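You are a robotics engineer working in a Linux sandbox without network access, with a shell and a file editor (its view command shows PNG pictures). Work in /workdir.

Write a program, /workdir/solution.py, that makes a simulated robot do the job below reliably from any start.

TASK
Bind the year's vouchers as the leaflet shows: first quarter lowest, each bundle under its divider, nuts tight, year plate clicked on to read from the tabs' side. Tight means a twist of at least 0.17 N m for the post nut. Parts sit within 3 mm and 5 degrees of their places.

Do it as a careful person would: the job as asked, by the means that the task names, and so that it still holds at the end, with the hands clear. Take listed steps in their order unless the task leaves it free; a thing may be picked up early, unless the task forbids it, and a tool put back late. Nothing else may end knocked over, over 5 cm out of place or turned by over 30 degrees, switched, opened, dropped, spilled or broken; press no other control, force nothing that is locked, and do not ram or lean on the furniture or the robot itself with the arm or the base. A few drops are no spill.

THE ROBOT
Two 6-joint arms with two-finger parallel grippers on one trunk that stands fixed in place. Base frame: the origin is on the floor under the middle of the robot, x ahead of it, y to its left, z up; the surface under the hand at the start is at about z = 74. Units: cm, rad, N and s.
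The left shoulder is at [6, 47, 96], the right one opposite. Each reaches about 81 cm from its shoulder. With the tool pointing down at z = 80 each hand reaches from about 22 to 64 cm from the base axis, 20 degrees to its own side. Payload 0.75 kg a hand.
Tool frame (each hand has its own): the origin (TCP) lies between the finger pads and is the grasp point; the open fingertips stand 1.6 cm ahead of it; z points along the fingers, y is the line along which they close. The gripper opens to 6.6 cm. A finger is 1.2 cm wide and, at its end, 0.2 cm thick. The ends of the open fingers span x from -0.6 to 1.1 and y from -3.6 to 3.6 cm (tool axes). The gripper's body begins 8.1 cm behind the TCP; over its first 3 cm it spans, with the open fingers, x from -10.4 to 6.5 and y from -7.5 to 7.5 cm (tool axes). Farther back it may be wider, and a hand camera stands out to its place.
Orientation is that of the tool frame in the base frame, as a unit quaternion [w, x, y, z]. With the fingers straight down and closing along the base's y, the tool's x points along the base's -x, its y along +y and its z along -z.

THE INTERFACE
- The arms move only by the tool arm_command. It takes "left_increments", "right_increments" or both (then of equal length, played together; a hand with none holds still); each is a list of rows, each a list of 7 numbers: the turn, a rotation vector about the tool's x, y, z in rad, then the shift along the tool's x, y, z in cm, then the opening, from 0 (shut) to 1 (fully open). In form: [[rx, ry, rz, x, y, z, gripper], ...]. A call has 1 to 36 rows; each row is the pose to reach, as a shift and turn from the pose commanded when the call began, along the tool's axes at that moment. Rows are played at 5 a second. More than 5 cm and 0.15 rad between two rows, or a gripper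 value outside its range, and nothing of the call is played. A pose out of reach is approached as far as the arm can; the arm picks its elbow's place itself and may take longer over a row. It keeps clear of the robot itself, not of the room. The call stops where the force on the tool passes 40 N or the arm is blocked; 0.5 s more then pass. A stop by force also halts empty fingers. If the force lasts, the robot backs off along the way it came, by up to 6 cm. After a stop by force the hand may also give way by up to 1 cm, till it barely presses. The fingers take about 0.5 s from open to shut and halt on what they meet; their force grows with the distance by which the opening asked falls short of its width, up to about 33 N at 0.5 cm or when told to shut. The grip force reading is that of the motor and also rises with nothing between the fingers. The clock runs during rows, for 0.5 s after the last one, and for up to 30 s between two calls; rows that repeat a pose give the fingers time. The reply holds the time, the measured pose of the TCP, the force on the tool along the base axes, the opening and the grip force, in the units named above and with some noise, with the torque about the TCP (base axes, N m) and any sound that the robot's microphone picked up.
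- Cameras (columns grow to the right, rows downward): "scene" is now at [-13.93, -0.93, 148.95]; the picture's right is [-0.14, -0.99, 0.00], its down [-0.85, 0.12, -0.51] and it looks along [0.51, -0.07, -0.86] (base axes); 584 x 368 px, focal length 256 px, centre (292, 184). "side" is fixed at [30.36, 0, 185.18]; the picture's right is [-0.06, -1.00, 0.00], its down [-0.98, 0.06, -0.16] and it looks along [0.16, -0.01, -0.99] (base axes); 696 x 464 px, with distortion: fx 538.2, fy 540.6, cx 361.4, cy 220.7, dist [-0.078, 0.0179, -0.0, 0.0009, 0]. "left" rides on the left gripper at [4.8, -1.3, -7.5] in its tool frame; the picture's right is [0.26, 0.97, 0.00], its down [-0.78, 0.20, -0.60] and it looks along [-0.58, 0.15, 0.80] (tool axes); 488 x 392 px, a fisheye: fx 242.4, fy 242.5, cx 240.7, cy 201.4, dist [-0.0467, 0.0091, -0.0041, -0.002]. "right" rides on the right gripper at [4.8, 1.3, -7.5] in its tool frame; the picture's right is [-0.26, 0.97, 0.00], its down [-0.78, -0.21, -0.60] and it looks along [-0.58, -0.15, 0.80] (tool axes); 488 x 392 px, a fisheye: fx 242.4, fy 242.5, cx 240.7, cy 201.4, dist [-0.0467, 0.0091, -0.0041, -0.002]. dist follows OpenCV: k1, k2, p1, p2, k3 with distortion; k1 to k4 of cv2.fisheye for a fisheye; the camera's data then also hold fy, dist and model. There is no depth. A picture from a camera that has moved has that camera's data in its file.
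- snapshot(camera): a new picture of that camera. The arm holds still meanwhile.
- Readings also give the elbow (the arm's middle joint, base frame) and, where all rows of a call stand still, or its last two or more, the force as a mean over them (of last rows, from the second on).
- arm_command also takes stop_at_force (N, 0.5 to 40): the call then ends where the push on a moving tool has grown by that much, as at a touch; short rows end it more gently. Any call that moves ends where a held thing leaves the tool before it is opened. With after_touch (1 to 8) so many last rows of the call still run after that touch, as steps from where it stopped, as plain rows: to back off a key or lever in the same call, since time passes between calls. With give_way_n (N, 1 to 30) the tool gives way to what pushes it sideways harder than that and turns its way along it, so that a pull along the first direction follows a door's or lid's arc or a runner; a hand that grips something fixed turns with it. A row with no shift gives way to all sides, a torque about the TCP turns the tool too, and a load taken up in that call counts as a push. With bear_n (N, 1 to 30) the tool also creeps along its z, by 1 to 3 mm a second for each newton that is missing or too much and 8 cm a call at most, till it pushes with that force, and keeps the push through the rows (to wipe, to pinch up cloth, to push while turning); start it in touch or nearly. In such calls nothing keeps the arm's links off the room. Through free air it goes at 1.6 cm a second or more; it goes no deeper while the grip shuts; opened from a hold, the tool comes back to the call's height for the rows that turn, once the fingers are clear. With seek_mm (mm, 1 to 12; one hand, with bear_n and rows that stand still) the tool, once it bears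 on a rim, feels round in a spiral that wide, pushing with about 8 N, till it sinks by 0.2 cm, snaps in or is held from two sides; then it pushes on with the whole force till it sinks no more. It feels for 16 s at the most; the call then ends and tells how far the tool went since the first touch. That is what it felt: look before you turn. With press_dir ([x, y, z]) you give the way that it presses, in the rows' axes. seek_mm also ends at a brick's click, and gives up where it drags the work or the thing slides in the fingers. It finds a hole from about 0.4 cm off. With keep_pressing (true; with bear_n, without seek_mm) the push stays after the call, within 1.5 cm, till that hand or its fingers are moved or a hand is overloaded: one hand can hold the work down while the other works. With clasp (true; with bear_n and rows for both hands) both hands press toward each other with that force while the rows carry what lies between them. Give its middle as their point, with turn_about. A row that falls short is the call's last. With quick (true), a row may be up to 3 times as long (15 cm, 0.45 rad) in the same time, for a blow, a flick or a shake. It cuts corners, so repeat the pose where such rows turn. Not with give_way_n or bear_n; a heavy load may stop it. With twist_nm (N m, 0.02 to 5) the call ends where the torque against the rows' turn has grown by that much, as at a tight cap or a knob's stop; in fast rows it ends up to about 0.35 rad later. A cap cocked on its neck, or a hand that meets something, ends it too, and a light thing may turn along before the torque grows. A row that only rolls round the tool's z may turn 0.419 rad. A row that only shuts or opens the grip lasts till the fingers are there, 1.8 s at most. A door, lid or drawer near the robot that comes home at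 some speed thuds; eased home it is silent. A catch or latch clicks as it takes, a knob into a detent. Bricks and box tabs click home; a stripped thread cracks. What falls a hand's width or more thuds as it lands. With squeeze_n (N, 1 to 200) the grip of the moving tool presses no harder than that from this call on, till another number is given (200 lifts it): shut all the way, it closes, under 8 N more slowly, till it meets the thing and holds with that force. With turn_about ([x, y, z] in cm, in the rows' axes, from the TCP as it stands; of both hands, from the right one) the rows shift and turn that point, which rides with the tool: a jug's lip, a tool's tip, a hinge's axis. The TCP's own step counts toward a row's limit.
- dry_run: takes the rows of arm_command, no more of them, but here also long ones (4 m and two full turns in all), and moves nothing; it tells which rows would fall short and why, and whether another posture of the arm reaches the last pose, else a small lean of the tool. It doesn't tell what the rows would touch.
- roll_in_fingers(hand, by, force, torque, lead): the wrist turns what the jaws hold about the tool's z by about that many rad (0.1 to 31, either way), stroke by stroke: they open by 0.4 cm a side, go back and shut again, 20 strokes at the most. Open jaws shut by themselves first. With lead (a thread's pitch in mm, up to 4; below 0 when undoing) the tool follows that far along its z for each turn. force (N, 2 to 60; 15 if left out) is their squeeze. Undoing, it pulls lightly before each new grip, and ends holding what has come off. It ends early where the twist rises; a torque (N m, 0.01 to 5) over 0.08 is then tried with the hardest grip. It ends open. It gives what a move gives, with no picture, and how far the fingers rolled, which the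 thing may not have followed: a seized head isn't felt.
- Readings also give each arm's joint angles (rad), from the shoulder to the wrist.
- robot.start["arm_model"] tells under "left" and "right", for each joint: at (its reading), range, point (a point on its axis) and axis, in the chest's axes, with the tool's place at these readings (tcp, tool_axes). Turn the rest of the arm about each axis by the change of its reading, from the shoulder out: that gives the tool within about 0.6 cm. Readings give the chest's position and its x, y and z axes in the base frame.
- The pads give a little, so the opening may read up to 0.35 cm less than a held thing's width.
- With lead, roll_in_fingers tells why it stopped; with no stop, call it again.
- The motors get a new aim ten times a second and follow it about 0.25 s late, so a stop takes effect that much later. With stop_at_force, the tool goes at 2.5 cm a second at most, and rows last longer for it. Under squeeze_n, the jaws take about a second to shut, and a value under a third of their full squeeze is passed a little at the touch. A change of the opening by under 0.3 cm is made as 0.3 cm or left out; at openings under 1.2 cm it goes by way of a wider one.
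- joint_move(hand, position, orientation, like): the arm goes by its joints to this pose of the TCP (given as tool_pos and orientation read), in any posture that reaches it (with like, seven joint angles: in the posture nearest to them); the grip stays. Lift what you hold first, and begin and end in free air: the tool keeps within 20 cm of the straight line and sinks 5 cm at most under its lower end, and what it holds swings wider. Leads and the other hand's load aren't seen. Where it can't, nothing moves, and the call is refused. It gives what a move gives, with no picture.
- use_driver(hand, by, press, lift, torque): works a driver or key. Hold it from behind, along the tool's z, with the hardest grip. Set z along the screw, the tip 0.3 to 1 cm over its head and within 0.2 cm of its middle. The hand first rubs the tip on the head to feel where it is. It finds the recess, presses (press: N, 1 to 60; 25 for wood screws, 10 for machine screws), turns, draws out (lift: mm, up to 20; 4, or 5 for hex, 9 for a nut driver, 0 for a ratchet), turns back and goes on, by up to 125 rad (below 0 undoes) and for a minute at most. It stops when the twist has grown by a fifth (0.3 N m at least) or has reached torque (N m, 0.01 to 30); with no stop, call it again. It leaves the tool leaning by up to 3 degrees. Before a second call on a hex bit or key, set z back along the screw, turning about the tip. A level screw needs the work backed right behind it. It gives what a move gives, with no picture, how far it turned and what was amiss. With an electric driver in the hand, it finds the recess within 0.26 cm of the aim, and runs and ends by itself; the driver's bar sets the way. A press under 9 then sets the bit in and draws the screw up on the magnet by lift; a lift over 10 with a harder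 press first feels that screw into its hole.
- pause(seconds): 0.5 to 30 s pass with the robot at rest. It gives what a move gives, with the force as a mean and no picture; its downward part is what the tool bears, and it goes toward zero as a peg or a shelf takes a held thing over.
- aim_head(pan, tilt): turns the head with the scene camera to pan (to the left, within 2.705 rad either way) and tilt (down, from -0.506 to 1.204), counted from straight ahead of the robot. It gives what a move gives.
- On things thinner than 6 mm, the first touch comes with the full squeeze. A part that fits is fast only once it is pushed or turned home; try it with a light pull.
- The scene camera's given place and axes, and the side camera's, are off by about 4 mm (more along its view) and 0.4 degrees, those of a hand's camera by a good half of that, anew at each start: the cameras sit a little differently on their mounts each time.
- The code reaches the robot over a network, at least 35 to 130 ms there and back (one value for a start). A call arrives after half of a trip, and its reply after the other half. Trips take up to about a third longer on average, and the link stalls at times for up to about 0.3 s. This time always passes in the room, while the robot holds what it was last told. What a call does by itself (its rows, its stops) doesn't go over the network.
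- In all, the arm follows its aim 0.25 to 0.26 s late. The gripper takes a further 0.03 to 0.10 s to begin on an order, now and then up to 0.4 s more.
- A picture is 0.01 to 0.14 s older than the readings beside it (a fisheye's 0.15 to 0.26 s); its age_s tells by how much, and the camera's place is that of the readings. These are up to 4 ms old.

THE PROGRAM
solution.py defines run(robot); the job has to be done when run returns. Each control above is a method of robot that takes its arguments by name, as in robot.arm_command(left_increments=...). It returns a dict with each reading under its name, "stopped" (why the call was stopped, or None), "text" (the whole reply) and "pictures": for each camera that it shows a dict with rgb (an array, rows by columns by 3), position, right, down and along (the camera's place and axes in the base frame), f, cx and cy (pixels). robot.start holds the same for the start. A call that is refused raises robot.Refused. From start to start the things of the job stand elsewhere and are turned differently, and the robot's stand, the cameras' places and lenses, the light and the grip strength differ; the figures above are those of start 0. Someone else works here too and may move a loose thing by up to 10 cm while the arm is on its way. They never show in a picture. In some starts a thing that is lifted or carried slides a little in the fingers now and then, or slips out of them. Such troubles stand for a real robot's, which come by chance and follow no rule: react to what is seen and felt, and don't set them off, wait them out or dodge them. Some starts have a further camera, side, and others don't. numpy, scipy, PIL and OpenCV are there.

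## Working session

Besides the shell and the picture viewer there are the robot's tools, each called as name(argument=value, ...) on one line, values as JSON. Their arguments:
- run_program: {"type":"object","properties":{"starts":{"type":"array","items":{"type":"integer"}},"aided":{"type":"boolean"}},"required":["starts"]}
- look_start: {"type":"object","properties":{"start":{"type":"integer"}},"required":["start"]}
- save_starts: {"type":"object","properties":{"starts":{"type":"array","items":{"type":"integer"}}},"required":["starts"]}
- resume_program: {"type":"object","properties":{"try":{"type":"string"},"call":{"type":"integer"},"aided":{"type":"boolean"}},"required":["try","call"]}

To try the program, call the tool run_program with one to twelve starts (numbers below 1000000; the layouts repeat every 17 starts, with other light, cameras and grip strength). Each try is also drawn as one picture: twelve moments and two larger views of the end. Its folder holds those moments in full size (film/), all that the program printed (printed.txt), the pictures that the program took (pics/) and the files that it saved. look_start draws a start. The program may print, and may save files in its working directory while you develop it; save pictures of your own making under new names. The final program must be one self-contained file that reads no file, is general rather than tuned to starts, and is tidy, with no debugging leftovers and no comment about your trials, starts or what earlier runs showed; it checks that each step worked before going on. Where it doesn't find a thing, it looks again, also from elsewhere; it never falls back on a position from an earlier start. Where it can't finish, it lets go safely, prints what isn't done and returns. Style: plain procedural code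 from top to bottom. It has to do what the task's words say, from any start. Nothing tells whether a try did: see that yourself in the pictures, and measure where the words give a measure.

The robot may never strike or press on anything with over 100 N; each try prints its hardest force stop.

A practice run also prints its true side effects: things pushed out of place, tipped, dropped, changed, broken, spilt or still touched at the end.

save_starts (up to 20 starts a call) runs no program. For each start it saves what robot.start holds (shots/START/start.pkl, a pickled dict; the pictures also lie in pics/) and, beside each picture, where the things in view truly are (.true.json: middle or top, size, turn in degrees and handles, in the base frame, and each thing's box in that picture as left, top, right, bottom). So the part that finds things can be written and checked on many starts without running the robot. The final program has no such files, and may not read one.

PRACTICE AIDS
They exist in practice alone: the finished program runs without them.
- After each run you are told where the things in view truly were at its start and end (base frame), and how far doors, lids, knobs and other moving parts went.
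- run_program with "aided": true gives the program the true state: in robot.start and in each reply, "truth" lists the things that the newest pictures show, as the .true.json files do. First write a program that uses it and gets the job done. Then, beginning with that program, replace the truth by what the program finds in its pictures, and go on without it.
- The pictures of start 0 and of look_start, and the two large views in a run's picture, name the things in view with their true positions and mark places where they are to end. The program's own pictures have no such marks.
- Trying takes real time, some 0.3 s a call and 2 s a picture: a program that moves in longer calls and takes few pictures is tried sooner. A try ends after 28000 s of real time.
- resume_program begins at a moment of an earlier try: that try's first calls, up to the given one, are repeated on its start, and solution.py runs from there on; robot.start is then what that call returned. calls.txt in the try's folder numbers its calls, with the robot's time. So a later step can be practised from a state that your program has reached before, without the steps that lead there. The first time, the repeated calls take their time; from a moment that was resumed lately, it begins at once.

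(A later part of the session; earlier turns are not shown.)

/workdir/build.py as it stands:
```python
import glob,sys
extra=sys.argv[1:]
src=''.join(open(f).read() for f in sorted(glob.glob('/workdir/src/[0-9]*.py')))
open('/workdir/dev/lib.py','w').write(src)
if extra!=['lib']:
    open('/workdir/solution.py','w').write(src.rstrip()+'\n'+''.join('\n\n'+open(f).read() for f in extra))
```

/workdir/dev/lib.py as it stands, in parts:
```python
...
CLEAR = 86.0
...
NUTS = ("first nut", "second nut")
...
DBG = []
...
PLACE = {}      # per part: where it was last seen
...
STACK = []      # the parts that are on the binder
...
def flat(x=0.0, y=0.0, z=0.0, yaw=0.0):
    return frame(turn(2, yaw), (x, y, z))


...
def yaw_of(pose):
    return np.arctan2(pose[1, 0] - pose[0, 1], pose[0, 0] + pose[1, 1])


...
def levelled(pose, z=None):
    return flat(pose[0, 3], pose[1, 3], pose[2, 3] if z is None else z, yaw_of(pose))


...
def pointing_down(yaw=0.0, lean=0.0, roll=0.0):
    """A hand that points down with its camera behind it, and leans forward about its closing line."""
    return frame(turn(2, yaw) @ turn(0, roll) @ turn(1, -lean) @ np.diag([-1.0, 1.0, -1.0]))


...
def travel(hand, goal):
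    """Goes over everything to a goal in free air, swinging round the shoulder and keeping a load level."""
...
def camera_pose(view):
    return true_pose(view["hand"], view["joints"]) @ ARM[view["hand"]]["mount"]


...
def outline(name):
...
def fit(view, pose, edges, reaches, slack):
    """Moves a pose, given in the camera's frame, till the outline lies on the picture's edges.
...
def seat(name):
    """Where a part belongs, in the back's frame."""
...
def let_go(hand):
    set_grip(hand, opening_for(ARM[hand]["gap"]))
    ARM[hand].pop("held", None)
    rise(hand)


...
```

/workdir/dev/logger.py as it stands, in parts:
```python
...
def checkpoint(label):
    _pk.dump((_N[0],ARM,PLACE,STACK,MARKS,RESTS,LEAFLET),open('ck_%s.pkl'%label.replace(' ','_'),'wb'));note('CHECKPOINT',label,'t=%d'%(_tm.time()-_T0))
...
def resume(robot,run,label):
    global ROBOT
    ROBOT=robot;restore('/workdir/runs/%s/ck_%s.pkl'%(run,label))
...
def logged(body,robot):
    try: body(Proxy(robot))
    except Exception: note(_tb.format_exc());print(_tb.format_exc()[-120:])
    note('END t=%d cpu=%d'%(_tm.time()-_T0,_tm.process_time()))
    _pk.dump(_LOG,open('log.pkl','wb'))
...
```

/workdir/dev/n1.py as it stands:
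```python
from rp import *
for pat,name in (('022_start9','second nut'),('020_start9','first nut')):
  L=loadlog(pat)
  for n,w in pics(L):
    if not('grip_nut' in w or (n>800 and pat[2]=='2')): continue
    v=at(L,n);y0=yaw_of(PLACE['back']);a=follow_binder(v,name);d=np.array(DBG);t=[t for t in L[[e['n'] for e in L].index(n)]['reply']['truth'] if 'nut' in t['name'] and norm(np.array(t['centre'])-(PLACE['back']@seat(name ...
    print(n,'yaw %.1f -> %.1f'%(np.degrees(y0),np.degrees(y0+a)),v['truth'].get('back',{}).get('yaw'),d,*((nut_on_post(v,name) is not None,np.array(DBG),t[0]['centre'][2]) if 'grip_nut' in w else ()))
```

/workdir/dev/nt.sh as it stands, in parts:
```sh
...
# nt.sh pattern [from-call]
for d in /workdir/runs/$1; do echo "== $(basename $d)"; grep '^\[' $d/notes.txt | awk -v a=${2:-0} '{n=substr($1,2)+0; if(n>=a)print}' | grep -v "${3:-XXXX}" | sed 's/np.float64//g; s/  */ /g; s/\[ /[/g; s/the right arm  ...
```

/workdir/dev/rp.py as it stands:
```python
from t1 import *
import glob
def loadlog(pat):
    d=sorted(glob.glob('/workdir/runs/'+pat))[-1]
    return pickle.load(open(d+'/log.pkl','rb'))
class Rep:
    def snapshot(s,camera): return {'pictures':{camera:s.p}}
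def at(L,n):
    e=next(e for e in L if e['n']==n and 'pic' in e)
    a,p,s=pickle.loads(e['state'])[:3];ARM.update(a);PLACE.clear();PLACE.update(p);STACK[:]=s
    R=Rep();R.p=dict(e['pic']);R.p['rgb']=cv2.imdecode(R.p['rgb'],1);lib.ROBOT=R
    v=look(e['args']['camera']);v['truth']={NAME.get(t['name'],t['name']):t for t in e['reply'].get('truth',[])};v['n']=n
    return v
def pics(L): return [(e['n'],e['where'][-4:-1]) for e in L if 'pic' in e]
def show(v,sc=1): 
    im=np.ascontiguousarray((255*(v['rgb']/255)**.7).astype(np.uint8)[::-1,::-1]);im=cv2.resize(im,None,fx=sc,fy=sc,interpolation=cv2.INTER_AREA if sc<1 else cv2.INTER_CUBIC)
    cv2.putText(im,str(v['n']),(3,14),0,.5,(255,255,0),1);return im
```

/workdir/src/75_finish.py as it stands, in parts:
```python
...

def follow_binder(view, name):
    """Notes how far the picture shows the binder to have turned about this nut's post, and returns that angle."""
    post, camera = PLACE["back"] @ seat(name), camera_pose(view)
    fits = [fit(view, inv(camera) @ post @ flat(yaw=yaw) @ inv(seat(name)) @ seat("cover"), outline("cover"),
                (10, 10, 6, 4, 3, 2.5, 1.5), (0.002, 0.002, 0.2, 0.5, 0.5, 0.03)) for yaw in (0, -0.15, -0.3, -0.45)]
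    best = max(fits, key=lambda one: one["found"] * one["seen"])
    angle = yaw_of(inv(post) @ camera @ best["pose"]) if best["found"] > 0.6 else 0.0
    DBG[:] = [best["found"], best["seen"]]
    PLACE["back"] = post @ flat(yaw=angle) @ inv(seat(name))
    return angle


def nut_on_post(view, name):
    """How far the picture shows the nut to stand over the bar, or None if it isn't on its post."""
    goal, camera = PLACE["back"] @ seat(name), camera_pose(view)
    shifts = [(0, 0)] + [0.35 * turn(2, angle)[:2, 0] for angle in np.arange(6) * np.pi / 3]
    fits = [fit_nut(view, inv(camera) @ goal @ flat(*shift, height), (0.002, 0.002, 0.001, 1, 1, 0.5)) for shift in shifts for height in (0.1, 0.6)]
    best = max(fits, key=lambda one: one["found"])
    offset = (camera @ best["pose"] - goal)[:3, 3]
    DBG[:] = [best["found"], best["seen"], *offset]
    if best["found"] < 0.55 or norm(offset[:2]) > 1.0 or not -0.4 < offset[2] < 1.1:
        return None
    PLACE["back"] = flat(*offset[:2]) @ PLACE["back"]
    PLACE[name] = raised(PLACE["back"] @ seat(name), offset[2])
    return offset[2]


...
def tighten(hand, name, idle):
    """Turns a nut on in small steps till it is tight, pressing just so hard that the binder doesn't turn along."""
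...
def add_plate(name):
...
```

```bash
cd /workdir; python3 - <<'E'
p='/workdir/src/75_finish.py';s=open(p).read()
old=s[s.index("def follow_binder("):s.index("def nut_on_post(")]
s=s.replace(old,'''def follow_binder(view, name):
    """Notes where the picture shows the binder, which may have turned about this nut's post. Returns that angle."""
    post, camera = PLACE["back"] @ seat(name), camera_pose(view)
    fits = [fit(view, inv(camera) @ post @ flat(yaw=yaw) @ inv(seat(name)) @ seat("cover"), outline("cover"),
                (14, 10, 10, 6, 4, 3, 2.5, 1.5), (0.002, 0.002, 0.2, 1, 1, 0.03)) for yaw in (0, -0.15, -0.3, -0.45)]
    best = max(fits, key=lambda one: one["found"] * one["seen"])
    DBG[:] = [best["found"], best["seen"]]
    if best["found"] > 0.65 and best["seen"] > 0.4:
        PLACE["back"] = levelled(camera @ best["pose"] @ inv(seat("cover")), PLACE["back"][2, 3])
    return yaw_of(inv(post) @ PLACE["back"])


''')
open(p,'w').write(s)
E
cat > dev/exp12.py <<'E'
def body(robot):
    resume(robot,'022_start9','snug');hand='right';name=NUTS[1]
    tighten(hand,name,0.02);let_go(hand);STACK.append(name);checkpoint(name)
    name=NUTS[0];travel(hand,flat(*(PLACE['back']@seat(name))[:2,3],CLEAR)@pointing_down())
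    tighten(hand,name,0.02);let_go(hand);checkpoint('again')
    add_plate('plate');STACK.append('plate');checkpoint('plate')
def run(robot): logged(body,robot)
E
python3 build.py dev/logger.py dev/exp12.py; cd dev; python3 n1.py | sed -n '1,2p;8,9p;21,27p'
```

```text
721 yaw 84.1 -> 84.1 84.0 [0.81 0.65] True [ 0.96  1.   -0.01 -0.    0.74] 82.2
732 yaw 84.1 -> 84.1 84.0 [0.84 0.62] True [ 0.94  1.   -0.02 -0.01  0.63] 82.1
789 yaw 84.1 -> 81.6 81.0 [0.76 0.62] True [ 0.96  1.   -0.03 -0.01  0.11] 81.6
798 yaw 84.1 -> 81.6 81.0 [0.88 0.76] True [ 0.96  1.   -0.01 -0.07  0.14] 81.6
828 yaw 73.1 -> 70.9 71.0 [0.8  0.72] True [ 0.94  1.    0.01 -0.02  0.1 ] 81.5
832 yaw 73.1 -> 70.9 71.0 [0.81 0.67]
834 yaw 73.1 -> 70.3 70.0 [0.79 0.77]
836 yaw 73.1 -> 69.6 70.0 [0.8  0.72]
838 yaw 73.1 -> 68.2 68.0 [0.81 0.64]
840 yaw 73.1 -> 73.1 66.0 [0.62 0.59]
844 yaw 68.1 -> 66.2 66.0 [0.75 0.71] True [ 0.95  0.9  -0.01 -0.03  0.12] 81.5
```

resume_program(try="022_start9", call=794, aided=true)

```text
start 9: the program ran to its end; ended at 1745 s after 66 calls; force stops 0; side effects: ledger year is still touched; picture: runs/023_start9/film.png
truly, at the start (base frame, cm): binder back middle [42.2, -10.1, 78.1], turned 169.0 degrees; red voucher bundle middle [45.6, -44.3, 74.5], turned -3.0 degrees; first quarter divider middle [45.5, 14.0, 75.3], turned 168.0 degrees; yellow voucher bundle middle [59.9, -18.0, 74.7], turned 1.0 degrees; second quarter divider middle [64.6, 7.4, 75.3], turned -179.0 degrees; green voucher bundle middle [62.4, -45.6, 74.5], turned -165.0 degrees; third quarter divider middle [43.4, 4.0, 75.3], turned 168.0 degrees; blue voucher bundle middle [42.5, -32.2, 74.6], turned -1.0 degrees; fourth quarter divider middle [47.7,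 24.0, 75.3], turned 168.0 degrees; binder cover middle [64.4, 16.8, 75.6], turned -179.0 degrees; clamp bar middle [64.3, 24.0, 75.4], turned -179.0 degrees; post nut middle [77.1, -45.7, 74.6], turned 158.0 degrees; post nut middle [57.0, -26.0, 74.6], turned -161.0 degrees; year plate middle [66.6, -55.8, 74.4], turned -160.0 degrees; long card rest middle [45.4, 13.5, 74.6], turned -102.0 degrees; short card rest middle [64.5, 13.8, 74.6], turned -89.0 degrees
truly, at the end (base frame, cm): binder back middle [28.4, -0.8, 78.1], turned 80.0 degrees; red voucher bundle middle [28.4, -0.8, 75.0], turned 80.0 degrees; first quarter divider middle [28.9, -0.9, 75.7], turned 80.0 degrees; yellow voucher bundle middle [28.4, -0.9, 76.4], turned 80.0 degrees; second quarter divider middle [28.9, -1.0, 77.2], turned 80.0 degrees; green voucher bundle middle [28.3, -0.9, 77.8], turned 80.0 degrees; third quarter divider middle [28.8, -1.0, 78.4], turned 80.0 degrees; blue voucher bundle middle [28.3, -0.9, 79.2], turned 80.0 degrees; fourth quarter divider middle [28.9, -0.9, 79.9], turned 80.0 degrees; binder cover middle [28.4, -0.8, 80.5], turned 80.0 degrees; clamp bar middle [26.6, -0.5, 80.6], turned 80.0 degrees; post nut middle [27.2, 2.9, 81.5], turned -22.0 degrees; post nut middle [26.0, -4.0, 81.5], turned 74.0 degrees; year plate middle [28.0, -4.4, 84.1], turned 80.0 degrees; long card rest middle [45.4, 13.5, 74.6], turned -102.0 degrees; short card rest middle [64.8, 13.7, 74.6], turned -89.0 degrees
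name} does not sit in the fingers as it should")
<run_path>.Trouble: the plate does not sit in the fingers as it should
```

```bash
cd /workdir; sed 's/np.float64//g; s/  */ /g; s/\[ /[/g' runs/023_start9/notes.txt | cut -c1-400 | head -90
```

```text
[801] grip [0.94 1. -0.01 -0.07 0.16] [0.07 -0.75 -0.07] 0.581
[804] slow 5 0.08 [-2.7 -7.1 6.9] 0.618 2.31 -0.004 [0.75 0.7 ] [] 81.0 [111.0]
[806] slow 5 0.1 [-3.5 -8.3 7. ] 0.609 2.31 0.0 [0.54 0.6 ] [] 81.0 [89.0]
[808] slow 5 0.18 [-1.3 -3.3 4.4] 0.544 2.31 -0.004 [0.83 0.53] [] 81.0 [66.0]
[810] slow 5 0.18 [-3.2 -8.6 6.6] 0.581 2.31 -0.002 [0.97 0.54] [] 81.0 [44.0]
[812] slow 5 0.23 [-3. -9.4 7. ] 0.58 2.31 -0.003 [0.99 0.54] [] 81.0 [22.0]
[814] slow 5 0.21 [-3.5 -9.8 6.3] 0.554 2.33 -0.0 [0.85 0.72] [] 81.0 [0.0]
[816] slow 5 0.25 [-1.2 -2.8 6.6] 0.561 2.33 -0.014 [0.88 0.62] [] 80.0 [-22.0]
[819] CHECKPOINT second nut t=490
[827] grip [0.9 1. -0.01 -0.06 0.14] [-0.96 -0.19 0.12] 0.546
[830] slow 5 0.0 [-2.1 -2.9 9.1] 0.622 2.33 -0.002 [0.91 0.67] [] 80.0 [75.0]
[832] slow 5 0.16 [-1.8 -4.5 8.6] 0.512 2.38 0.001 [0.73 0.57] [] 80.0 [75.0]
[834] slow 5 0.26 [-3.2 -5.8 6.9] 0.334 2.38 -0.004 [0.81 0.67] [] 80.0 [75.0]
[836] slow 5 0.21 [-3.1 -6.2 7.2] 0.188 2.33 0.0 [0.59 0.69] [] 80.0 [74.0]
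[839] CHECKPOINT again t=566
[857] take right plate lean 0.15 off -0.4 True 1.94 [66.91 -55.94 74.91 -159.75 0. ]
[857] CHECKPOINT plateheld t=593
[860] Traceback (most recent call last):
 File "solution.py", line 1742, in logged
 try: body(Proxy(robot))
 ~~~~^^^^^^^^^^^^^^
 File "solution.py", line 1766, in body
 add_plate('plate');STACK.append('plate');checkpoint('plate')
 ~~~~~~~~~^^^^^^^^^
 File "solution.py", line 1653, in add_plate
 aim_at_pegs(hand, name, 0)
 ~~~~~~~~~~~^^^^^^^^^^^^^^^
 File "solution.py", line 1469, in aim_at_pegs
 check_hold(view, name)
 ~~~~~~~~~~^^^^^^^^^^^^
 File "solution.py", line 1316, in check_hold
 raise Trouble(f"the {name} does not sit in the fingers as it should")
<run_path>.Trouble: the plate does not sit in the fingers as it should

[860] END t=602 cpu=4
```

```bash
cd /workdir; wc -l src/*.py; cat src/10_head.py src/20_arm.py
```

```text
  148 src/10_head.py
  226 src/20_arm.py
  463 src/30_see.py
   83 src/35_small.py
  155 src/40_survey.py
  208 src/50_plan.py
  139 src/60_handle.py
  112 src/70_mount.py
  133 src/75_finish.py
   38 src/80_run.py
 1705 total
"""Binds the year's vouchers: stacks the parts on the binder's posts, tightens the nuts, clicks the plate on.

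Poses are 4x4 matrices, in cm. A part's frame lies in the middle of its top face, with x along it and y
toward its holes. A hand's frame lies between its fingertips, with the tool's axes.
"""
import cv2
import numpy as np
from numpy.linalg import inv, norm
from scipy.ndimage import gaussian_filter1d
from scipy.spatial.transform import Rotation

HANDS = ("left", "right")
SIDE = {"left": 1, "right": -1}

# The arms: link lengths, the bend built into the upper arm, and the fingertips in the tool frame.
UPPER_ARM, FOREARM, WRIST_TO_TCP, ARM_BEND = 30.59, 30.0, 19.97, 0.1957
SHOULDER = {hand: np.array([6.0, 47.0 * SIDE[hand], 96.0]) for hand in HANDS}
REACH, SHOULDER_LIMIT = 59.95, 1.205
BACK_OFF = np.array([0.01, -0.024, -0.022, 0.0, 0.046, 0.02])
GIVE = 0.03     # how far an arm bends unread, for each newton that it presses
FULL_OPENING = 6.6
TIP_AHEAD, TIP_NEAR, TIP_FAR = 1.6, 0.88, -0.09

# The work: heights of the table and the card rests, and each part's length, width and thickness.
TABLE, REST = 74.0, 75.2
CLEAR = 86.0
STAND_EDGE, STAND_TOP, LEAFLET_WIDTH = 18.5, 79.5, 45.0
COLOURS = ("red", "yellow", "green", "blue")
SIZE = {"back": (14.6, 6.0, 0.4), "cover": (14.6, 5.8, 0.4), "bar": (11.0, 1.6, 0.5),
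        "first nut": (2.5, 2.5, 1.3), "second nut": (2.5, 2.5, 1.3), "plate": (4.4, 2.0, 0.9),
        "red bundle": (14.0, 5.7, 1.1), "yellow bundle": (14.0, 5.7, 1.4),
        "green bundle": (14.0, 5.7, 1.0), "blue bundle": (14.0, 5.7, 1.3),
        **{colour + " divider": (14.0, 5.7, 0.2) for colour in COLOURS}}
LAYERS = [colour + kind for colour in COLOURS for kind in (" bundle", " divider")] + ["cover", "bar"]
NUTS = ("first nut", "second nut")
TAB_X = {"red": -5.1, "yellow": -1.7, "green": 1.7, "blue": 5.1}
POSTS = ((-3.5, 1.8), (3.5, 1.8))
POST_HEIGHT, POST_RADIUS, TIP_RADIUS, HOLE_RADIUS = 7.8, 0.29, 0.2, 0.375
DBG = []
STUD_Y, STUD_HEIGHT = -1.3, 0.5
PITCH, TIGHT = 0.1, 0.17

# The strokes of the year's digits on the plate, and where each digit stands.
DIGITS = {"2": [(-0.29, 0.3), (-0.2, 0.43), (0, 0.49), (0.2, 0.43), (0.27, 0.27), (0.2, 0.08), (-0.2, -0.27), (-0.29, -0.48), (0.3, -0.48)],
          "0": [(0.29 * np.cos(a), 0.5 * np.sin(a) * (1 + 0.2 * np.cos(a) ** 2)) for a in np.linspace(0, 2 * np.pi, 17)],
          "6": [(0.25, 0.37), (0.05, 0.49), (-0.17, 0.42), (-0.28, 0.15), (-0.28, -0.2), (-0.18, -0.44), (0.02, -0.5), (0.22, -0.42),
                (0.3, -0.2), (0.22, 0.02), (0.03, 0.08), (-0.24, -0.04)]}
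YEAR = (("2", -1.42), ("0", -0.5), ("2", 0.39), ("6", 1.3))

# Colours as log brightness, log red/green and log blue/green, less those of the table.
PALETTE = {"table": (0, 0, 0), "shade": (-0.5, 0.02, -0.03), "wood": (-0.25, 0.25, -0.22),
           "white": (0.25, -0.07, 0.14), "black": (-0.85, -0.07, 0.18),
           "maroon": (-0.84, 0.45, 0.08), "red": (-0.44, 0.83, 0.12), "yellow": (-0.1, 0.04, -0.87),
           "green": (-0.44, -0.6, -0.21), "blue": (-0.35, -0.39, 0.67)}
SHADES = list(PALETTE) + ["dark", "finger", "metal", "grey"]

# How far a fit may stray from its guess: for a part known to lie level at its height, and for any other.
LEVEL = (0.002, 0.002, 2, 10, 10, 0.03)
LOOSE = (0.2, 0.2, 2, 10, 10, 2)

# Where each hand looks from at first: distance and bearing from the shoulder, height, twist and lean.
LOOKOUTS = ((30, 0.0, 93, 0.0, 0.0), (50, -0.15, 92, 0.3, 0.15), (55, 0.3, 90, -0.2, 0.25), (34, 0.45, 92, 0.4, 0.0),
            (53, 0.68, 92, 0.2, 0.1), (53, 1.1, 91, -0.7, 0.0), (37, 1.0, 93, -0.2, -0.1))

ROBOT = None
ARM = {}        # per hand: calibration, commanded pose, latest reading
PLACE = {}      # per part: where it was last seen
RESTS = []      # where cards lay on their rests
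LEAFLET = []    # the middle of the leaflet's foot
STACK = []      # the parts that are on the binder
MARKS = []      # resting parts that serve to calibrate the arms, each with its sightings


class Trouble(Exception):
    """A step that did not work."""


# ---------------------------------------------------------------- geometry

def frame(rotation=np.eye(3), position=(0, 0, 0)):
    pose = np.eye(4)
    pose[:3, :3], pose[:3, 3] = rotation, position
    return pose


def turn(axis, angle):
    c, s = np.cos(angle), np.sin(angle)
    i, j = (axis + 1) % 3, (axis + 2) % 3
    rotation = np.eye(3)
    rotation[i, i], rotation[i, j], rotation[j, i], rotation[j, j] = c, -s, s, c
    return rotation


def flat(x=0.0, y=0.0, z=0.0, yaw=0.0):
    return frame(turn(2, yaw), (x, y, z))


def from_vector(vector):
    return frame(Rotation.from_rotvec(vector[:3]).as_matrix(), vector[3:])


def to_vector(pose):
    return np.r_[Rotation.from_matrix(pose[:3, :3]).as_rotvec(), pose[:3, 3]]


def apply(pose, points):
    return np.asarray(points, float) @ pose[:3, :3].T + pose[:3, 3]


def yaw_of(pose):
    return np.arctan2(pose[1, 0] - pose[0, 1], pose[0, 0] + pose[1, 1])


def tilt_of(pose):
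    return np.arccos(np.clip(pose[2, 2], -1, 1))


def levelled(pose, z=None):
    return flat(pose[0, 3], pose[1, 3], pose[2, 3] if z is None else z, yaw_of(pose))


def raised(pose, height):
    return flat(z=height) @ pose


def at_height(pose, z):
    return raised(pose, z - pose[2, 3])


def apart(a, b):
    """The distance and the angle between two poses."""
    step = to_vector(inv(a) @ b)
    return norm(step[3:]), norm(step[:3])


def wrapped(angle):
    return (angle + np.pi) % (2 * np.pi) - np.pi


def pointing_down(yaw=0.0, lean=0.0, roll=0.0):
    """A hand that points down with its camera behind it, and leans forward about its closing line."""
    return frame(turn(2, yaw) @ turn(0, roll) @ turn(1, -lean) @ np.diag([-1.0, 1.0, -1.0]))


TCP_TO_TIP = flat(z=TIP_AHEAD)
CAMERA_MOUNT = {"left": from_vector([-0.5437, -0.4186, 1.2633, 4.77, -1.265, -7.5 - TIP_AHEAD]),
                "right": from_vector([-0.4483, -0.5822, 1.7584, 4.77, 1.265, -7.5 - TIP_AHEAD])}


# ---------------------------------------------------------------- kinematics

def chain(hand, joints):
    """The fingertips' pose, and a point on each joint's axis with that axis."""
    waist = turn(2, joints[0])
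    fore = waist @ turn(1, joints[1] + joints[2])
    rolled = fore @ turn(2, joints[3])
    tool = rolled @ turn(1, joints[4]) @ turn(2, joints[5])
    elbow = SHOULDER[hand] + UPPER_ARM * (waist @ turn(1, joints[1] + ARM_BEND))[:, 2]
    wrist = elbow + FOREARM * fore[:, 2]
    pivots = np.array([SHOULDER[hand], SHOULDER[hand], elbow, wrist, wrist, wrist])
    axes = np.array([waist[:, 2], waist[:, 1], waist[:, 1], fore[:, 2], rolled[:, 1], tool[:, 2]])
    return frame(tool, wrist + (WRIST_TO_TCP + TIP_AHEAD) * tool[:, 2]), pivots, axes


def wrist_of(hand, pose):
    return pose[:3, 3] - (WRIST_TO_TCP + TIP_AHEAD) * pose[:3, 2] - SHOULDER[hand]


def solve_joints(hand, pose):
    wrist = wrist_of(hand, pose)
    waist = np.arctan2(wrist[1], wrist[0])
    bend = np.arccos(np.clip((wrist @ wrist - UPPER_ARM ** 2 - FOREARM ** 2) / (2 * UPPER_ARM * FOREARM), -1, 1))
    upper = np.arctan2(norm(wrist[:2]), wrist[2]) - np.arctan2(FOREARM * np.sin(bend), UPPER_ARM + FOREARM * np.cos(bend))
    rest = (turn(2, waist) @ turn(1, upper + bend)).T @ pose[:3, :3]
    return np.array([waist, upper - ARM_BEND, bend + ARM_BEND, np.arctan2(rest[1, 2], rest[0, 2]),
                     np.arccos(np.clip(rest[2, 2], -1, 1)), np.arctan2(rest[2, 1], -rest[2, 0])])


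def base_error(hand):
    shoulder = frame(position=SHOULDER[hand])
    return shoulder @ from_vector(ARM[hand]["errors"][6:]) @ inv(shoulder)


def true_pose(hand, joints=None):
    """Where the fingertips truly are when the joints read so."""
    joints = ARM[hand]["joints"] if joints is None else joints
    return base_error(hand) @ chain(hand, joints + ARM[hand]["errors"][:6])[0]


def joints_for(hand, pose):
    """What the joints read when the fingertips truly are at this pose."""
    joints = solve_joints(hand, inv(base_error(hand)) @ pose) - ARM[hand]["errors"][:6]
    joints[5] = wrapped(joints[5])
    return joints


def overreach(hand, pose):
    """How far the wrist would be beyond what the arm's length and the shoulder's range allow."""
    wrist = wrist_of(hand, inv(base_error(hand)) @ pose)
    radius = np.sqrt(max(REACH ** 2 - wrist[2] ** 2, 0))
    if -20 < wrist[2] < 5:
        upper = SHOULDER_LIMIT + ARM_BEND + ARM[hand]["errors"][1]
        radius = min(radius, UPPER_ARM * np.sin(upper) + np.sqrt(FOREARM ** 2 - (UPPER_ARM * np.cos(upper) - wrist[2]) ** 2))
    return norm(wrist[:2]) - radius


def reachable(hand, pose, spare=0.0):
    if overreach(hand, pose) > -spare:
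        return False
    joints = joints_for(hand, pose)
    return joints[2] < 2.75 and abs(joints[3]) < 1.5 and 0.33 < joints[4] < 2.0 and abs(joints[5]) < 2.95 - 0.15 * spare


def within_reach(hand, pose):
    """The pose, drawn in toward the shoulder as far as it has to be."""
    outward = wrist_of(hand, pose)[:2]
    return flat(*(-max(overreach(hand, pose), 0) * outward / norm(outward))) @ pose


# ---------------------------------------------------------------- motion

def take_readings(reply):
    """Notes each arm's joints, refined by the tool's pose, which is read more finely."""
    for hand in HANDS:
        w, x, y, z = reply[hand + "_orientation"]
        joints = np.delete(reply[hand + "_joint angles"], 2) * np.where([1, 0, 0, 1, 0, 1], -SIDE[hand], 1)
        tips, pivots, axes = chain(hand, joints)
        tool = tips @ inv(TCP_TO_TIP)
        miss = np.r_[(Rotation.from_quat([x, y, z, w]) * Rotation.from_matrix(tool[:3, :3].T)).as_rotvec(),
                     (reply[hand + "_tool_pos"] - tool[:3, 3]) / 6, np.zeros(6)]
        slopes = np.vstack([axes.T, np.cross(axes, tool[:3, 3] - pivots).T / 6, np.eye(6)])
        ARM[hand].update(joints=joints + np.linalg.lstsq(slopes, miss, rcond=None)[0], gap=reply[hand + "_finger_gap"],
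                         force=np.array(reply[hand + "_force"]))
    return reply


def lose_aim(hand):
    """Notes that the robot has changed the commanded pose by itself."""
    ARM[hand].update(aim=ARM[hand]["joints"].copy(), aim_known=False)


def regain_aim(hand):
    """Makes the commanded pose known again by naming it outright. The hand must be in free air."""
    arm = ARM[hand]
    tool = chain(hand, arm["joints"])[0] @ inv(TCP_TO_TIP)
    x, y, z, w = Rotation.from_matrix(tool[:3, :3]).as_quat().tolist()
    arm["aim"] = arm["joints"].copy()
    try:
        take_readings(ROBOT.joint_move(hand=hand, position=tool[:3, 3].tolist(), orientation=[w, x, y, z]))
        arm["aim_known"] = True
    except ROBOT.Refused:
        pass


def play(hand, aims, rest=2, **options):
    """Commands these joint angles one after the other. Returns the last reply."""
    arm = ARM[hand]
    aims = [np.maximum(aim, (-9, -9, ARM_BEND + 0.24, -9, -9, -9)) for aim in list(aims) + [aims[-1]] * rest]
    while aims:
        batch, aims = aims[:36], aims[36:]
        origin = inv(chain(hand, arm["aim"])[0] @ inv(TCP_TO_TIP))
        rows = [[*to_vector(origin @ chain(hand, aim)[0] @ inv(TCP_TO_TIP)).tolist(), arm["opening"]] for aim in batch]
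        reply = take_readings(ROBOT.arm_command(**{hand + "_increments": rows}, **options))
        arm["aim"] = batch[-1].copy()
        if reply["stopped"] or "commanded pose" in reply["text"]:
            lose_aim(hand)
            if reply["stopped"] and not {"stop_at_force", "twist_nm"} & set(options):
                raise Trouble(f"the {hand} arm was stopped: {reply['stopped']}")
            break
    return reply


def follow(hand, path, **options):
    """Moves along these true poses, keeping the lead that the command needs over the soft joints."""
    arm = ARM[hand]
    lead = np.clip(arm["aim"] - arm["joints"], -0.05, 0.05)
    return play(hand, [joints_for(hand, within_reach(hand, pose)) + lead for pose in path], **options)


def line(start, goal, step):
    """Poses along the straight way, no farther apart than the step."""
    distance, angle = apart(start, goal)
    count = int(max(distance / step, angle / (0.04 * step))) + 1
    change = to_vector(inv(start) @ goal)
    return [start @ from_vector(change * (i + 1) / count) for i in range(count)]


def glide(hand, goal, stride=1.5):
    """Goes straight to the goal, correcting its course after each stride."""
    for pose in line(true_pose(hand), goal, stride):
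        follow(hand, line(true_pose(hand), pose, 0.3 * stride))


def lower(hand, goal):
    """Glides down to the goal, and on till friction has let the hand come as low or something bears it."""
    glide(hand, goal)
    for _ in range(3):
        if true_pose(hand)[2, 3] > goal[2, 3] + 0.12 and ARM[hand]["force"][2] < 5:
            follow(hand, line(true_pose(hand), goal, 0.2))


def settle(hand, goal, tolerance=0.1):
    """Comes down on a near goal again and again, so that friction acts alike each time, till it is met."""
    arm = ARM[hand]
    follow(hand, line(true_pose(hand), raised(goal, 1.5), 1.5) + [raised(goal, z) for z in (0.9, 0.4, 0.15, 0)])
    for attempt in range(14):
        pose = true_pose(hand)
        swing, shift = to_vector(goal @ inv(pose))[:3], goal[:3, 3] - pose[:3, 3]
        if norm(shift[:2]) + 2 * abs(swing[2]) < tolerance * (1 + attempt / 14) and abs(shift[2]) < 0.1 + tolerance / 2 and norm(swing) < 0.02:
            return
        swing[:2] *= norm(swing[:2]) > 0.012
        gain, aim = 1.0 if attempt < 2 else 0.6, chain(hand, arm["aim"])[0]
        aim = solve_joints(hand, frame(Rotation.from_rotvec(gain * swing).as_matrix() @ aim[:3, :3], aim[:3, 3] + gain * shift))
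        play(hand, [aim + share * BACK_OFF for share in (0.6, 1, 1, 0.7, 0.4, 0.2, 0.1, 0)])
    if apart(true_pose(hand), goal)[0] > 0.2 + 2 * tolerance:
        raise Trouble(f"the {hand} hand does not come to its place")


def rise(hand, z=CLEAR):
    """Goes straight up till the fingertips are this high."""
    for _ in range(3):
        pose = true_pose(hand)
        if pose[2, 3] < z - 0.7:
            follow(hand, line(pose, at_height(pose, z), 1.0))


def travel(hand, goal):
    """Goes over everything to a goal in free air, swinging round the shoulder and keeping a load level."""
    rise(hand)
    if not ARM[hand]["aim_known"]:
        regain_aim(hand)
    start, goal = true_pose(hand), within_reach(hand, goal)
    change = joints_for(hand, goal) - ARM[hand]["joints"]
    spin = change[0] - change[5]
    spin += wrapped(yaw_of(goal @ inv(start)) - spin)
    lean = Rotation.from_matrix(start[:3, :3].T @ turn(2, -spin) @ goal[:3, :3]).as_rotvec()
    ends = [wrist_of(hand, pose) for pose in (start, goal)]
    ends = np.array([[norm(wrist[:2]), np.arctan2(wrist[1], wrist[0]), pose[2, 3]] for wrist, pose in zip(ends, (start, goal))])
    length = norm((ends[1] - ends[0]) * [1, 75, 1]) + 22 * norm(lean)
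    count = int(max(length / 2.8, (abs(spin) + norm(lean)) / 0.075)) + 3
    path = []
    for share in (1 - np.cos(np.pi * np.arange(1, count + 1) / count)) / 2:
        radius, bearing, z = ends[0] + share * (ends[1] - ends[0])
        rotation = turn(2, share * spin) @ start[:3, :3] @ Rotation.from_rotvec(share * lean).as_matrix()
        place = SHOULDER[hand] + radius * turn(2, bearing)[:, 0] + (WRIST_TO_TCP + TIP_AHEAD) * rotation[:, 2]
        path.append(frame(rotation, (place[0], place[1], z)))
    follow(hand, path)


def set_grip(hand, gap, squeeze=None):
    """Opens or shuts the fingers. Returns the gap that they come to."""
    ARM[hand]["opening"] = float(np.clip(gap / FULL_OPENING, 0, 1))
    play(hand, [ARM[hand]["aim"]], rest=5 if gap == 0 else 2, **({"squeeze_n": squeeze} if squeeze else {}))
    return ARM[hand]["gap"]


def park(hand):
    home = flat(30, 47 * SIDE[hand], 94) @ pointing_down()
    if apart(true_pose(hand), home)[0] > 4:
        travel(hand, home)


def wake(robot):
    global ROBOT
    ROBOT = robot
    for record in (PLACE, RESTS, LEAFLET, STACK, MARKS):
        record.clear()
    for hand in HANDS:
        ARM[hand] = {"errors": np.zeros(12), "mount": CAMERA_MOUNT[hand], "opening": 1.0, "table colours": [],
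                     "lens": robot.start["pictures"][hand]}
    take_readings(robot.start)
    for hand in HANDS:
        lose_aim(hand)
```

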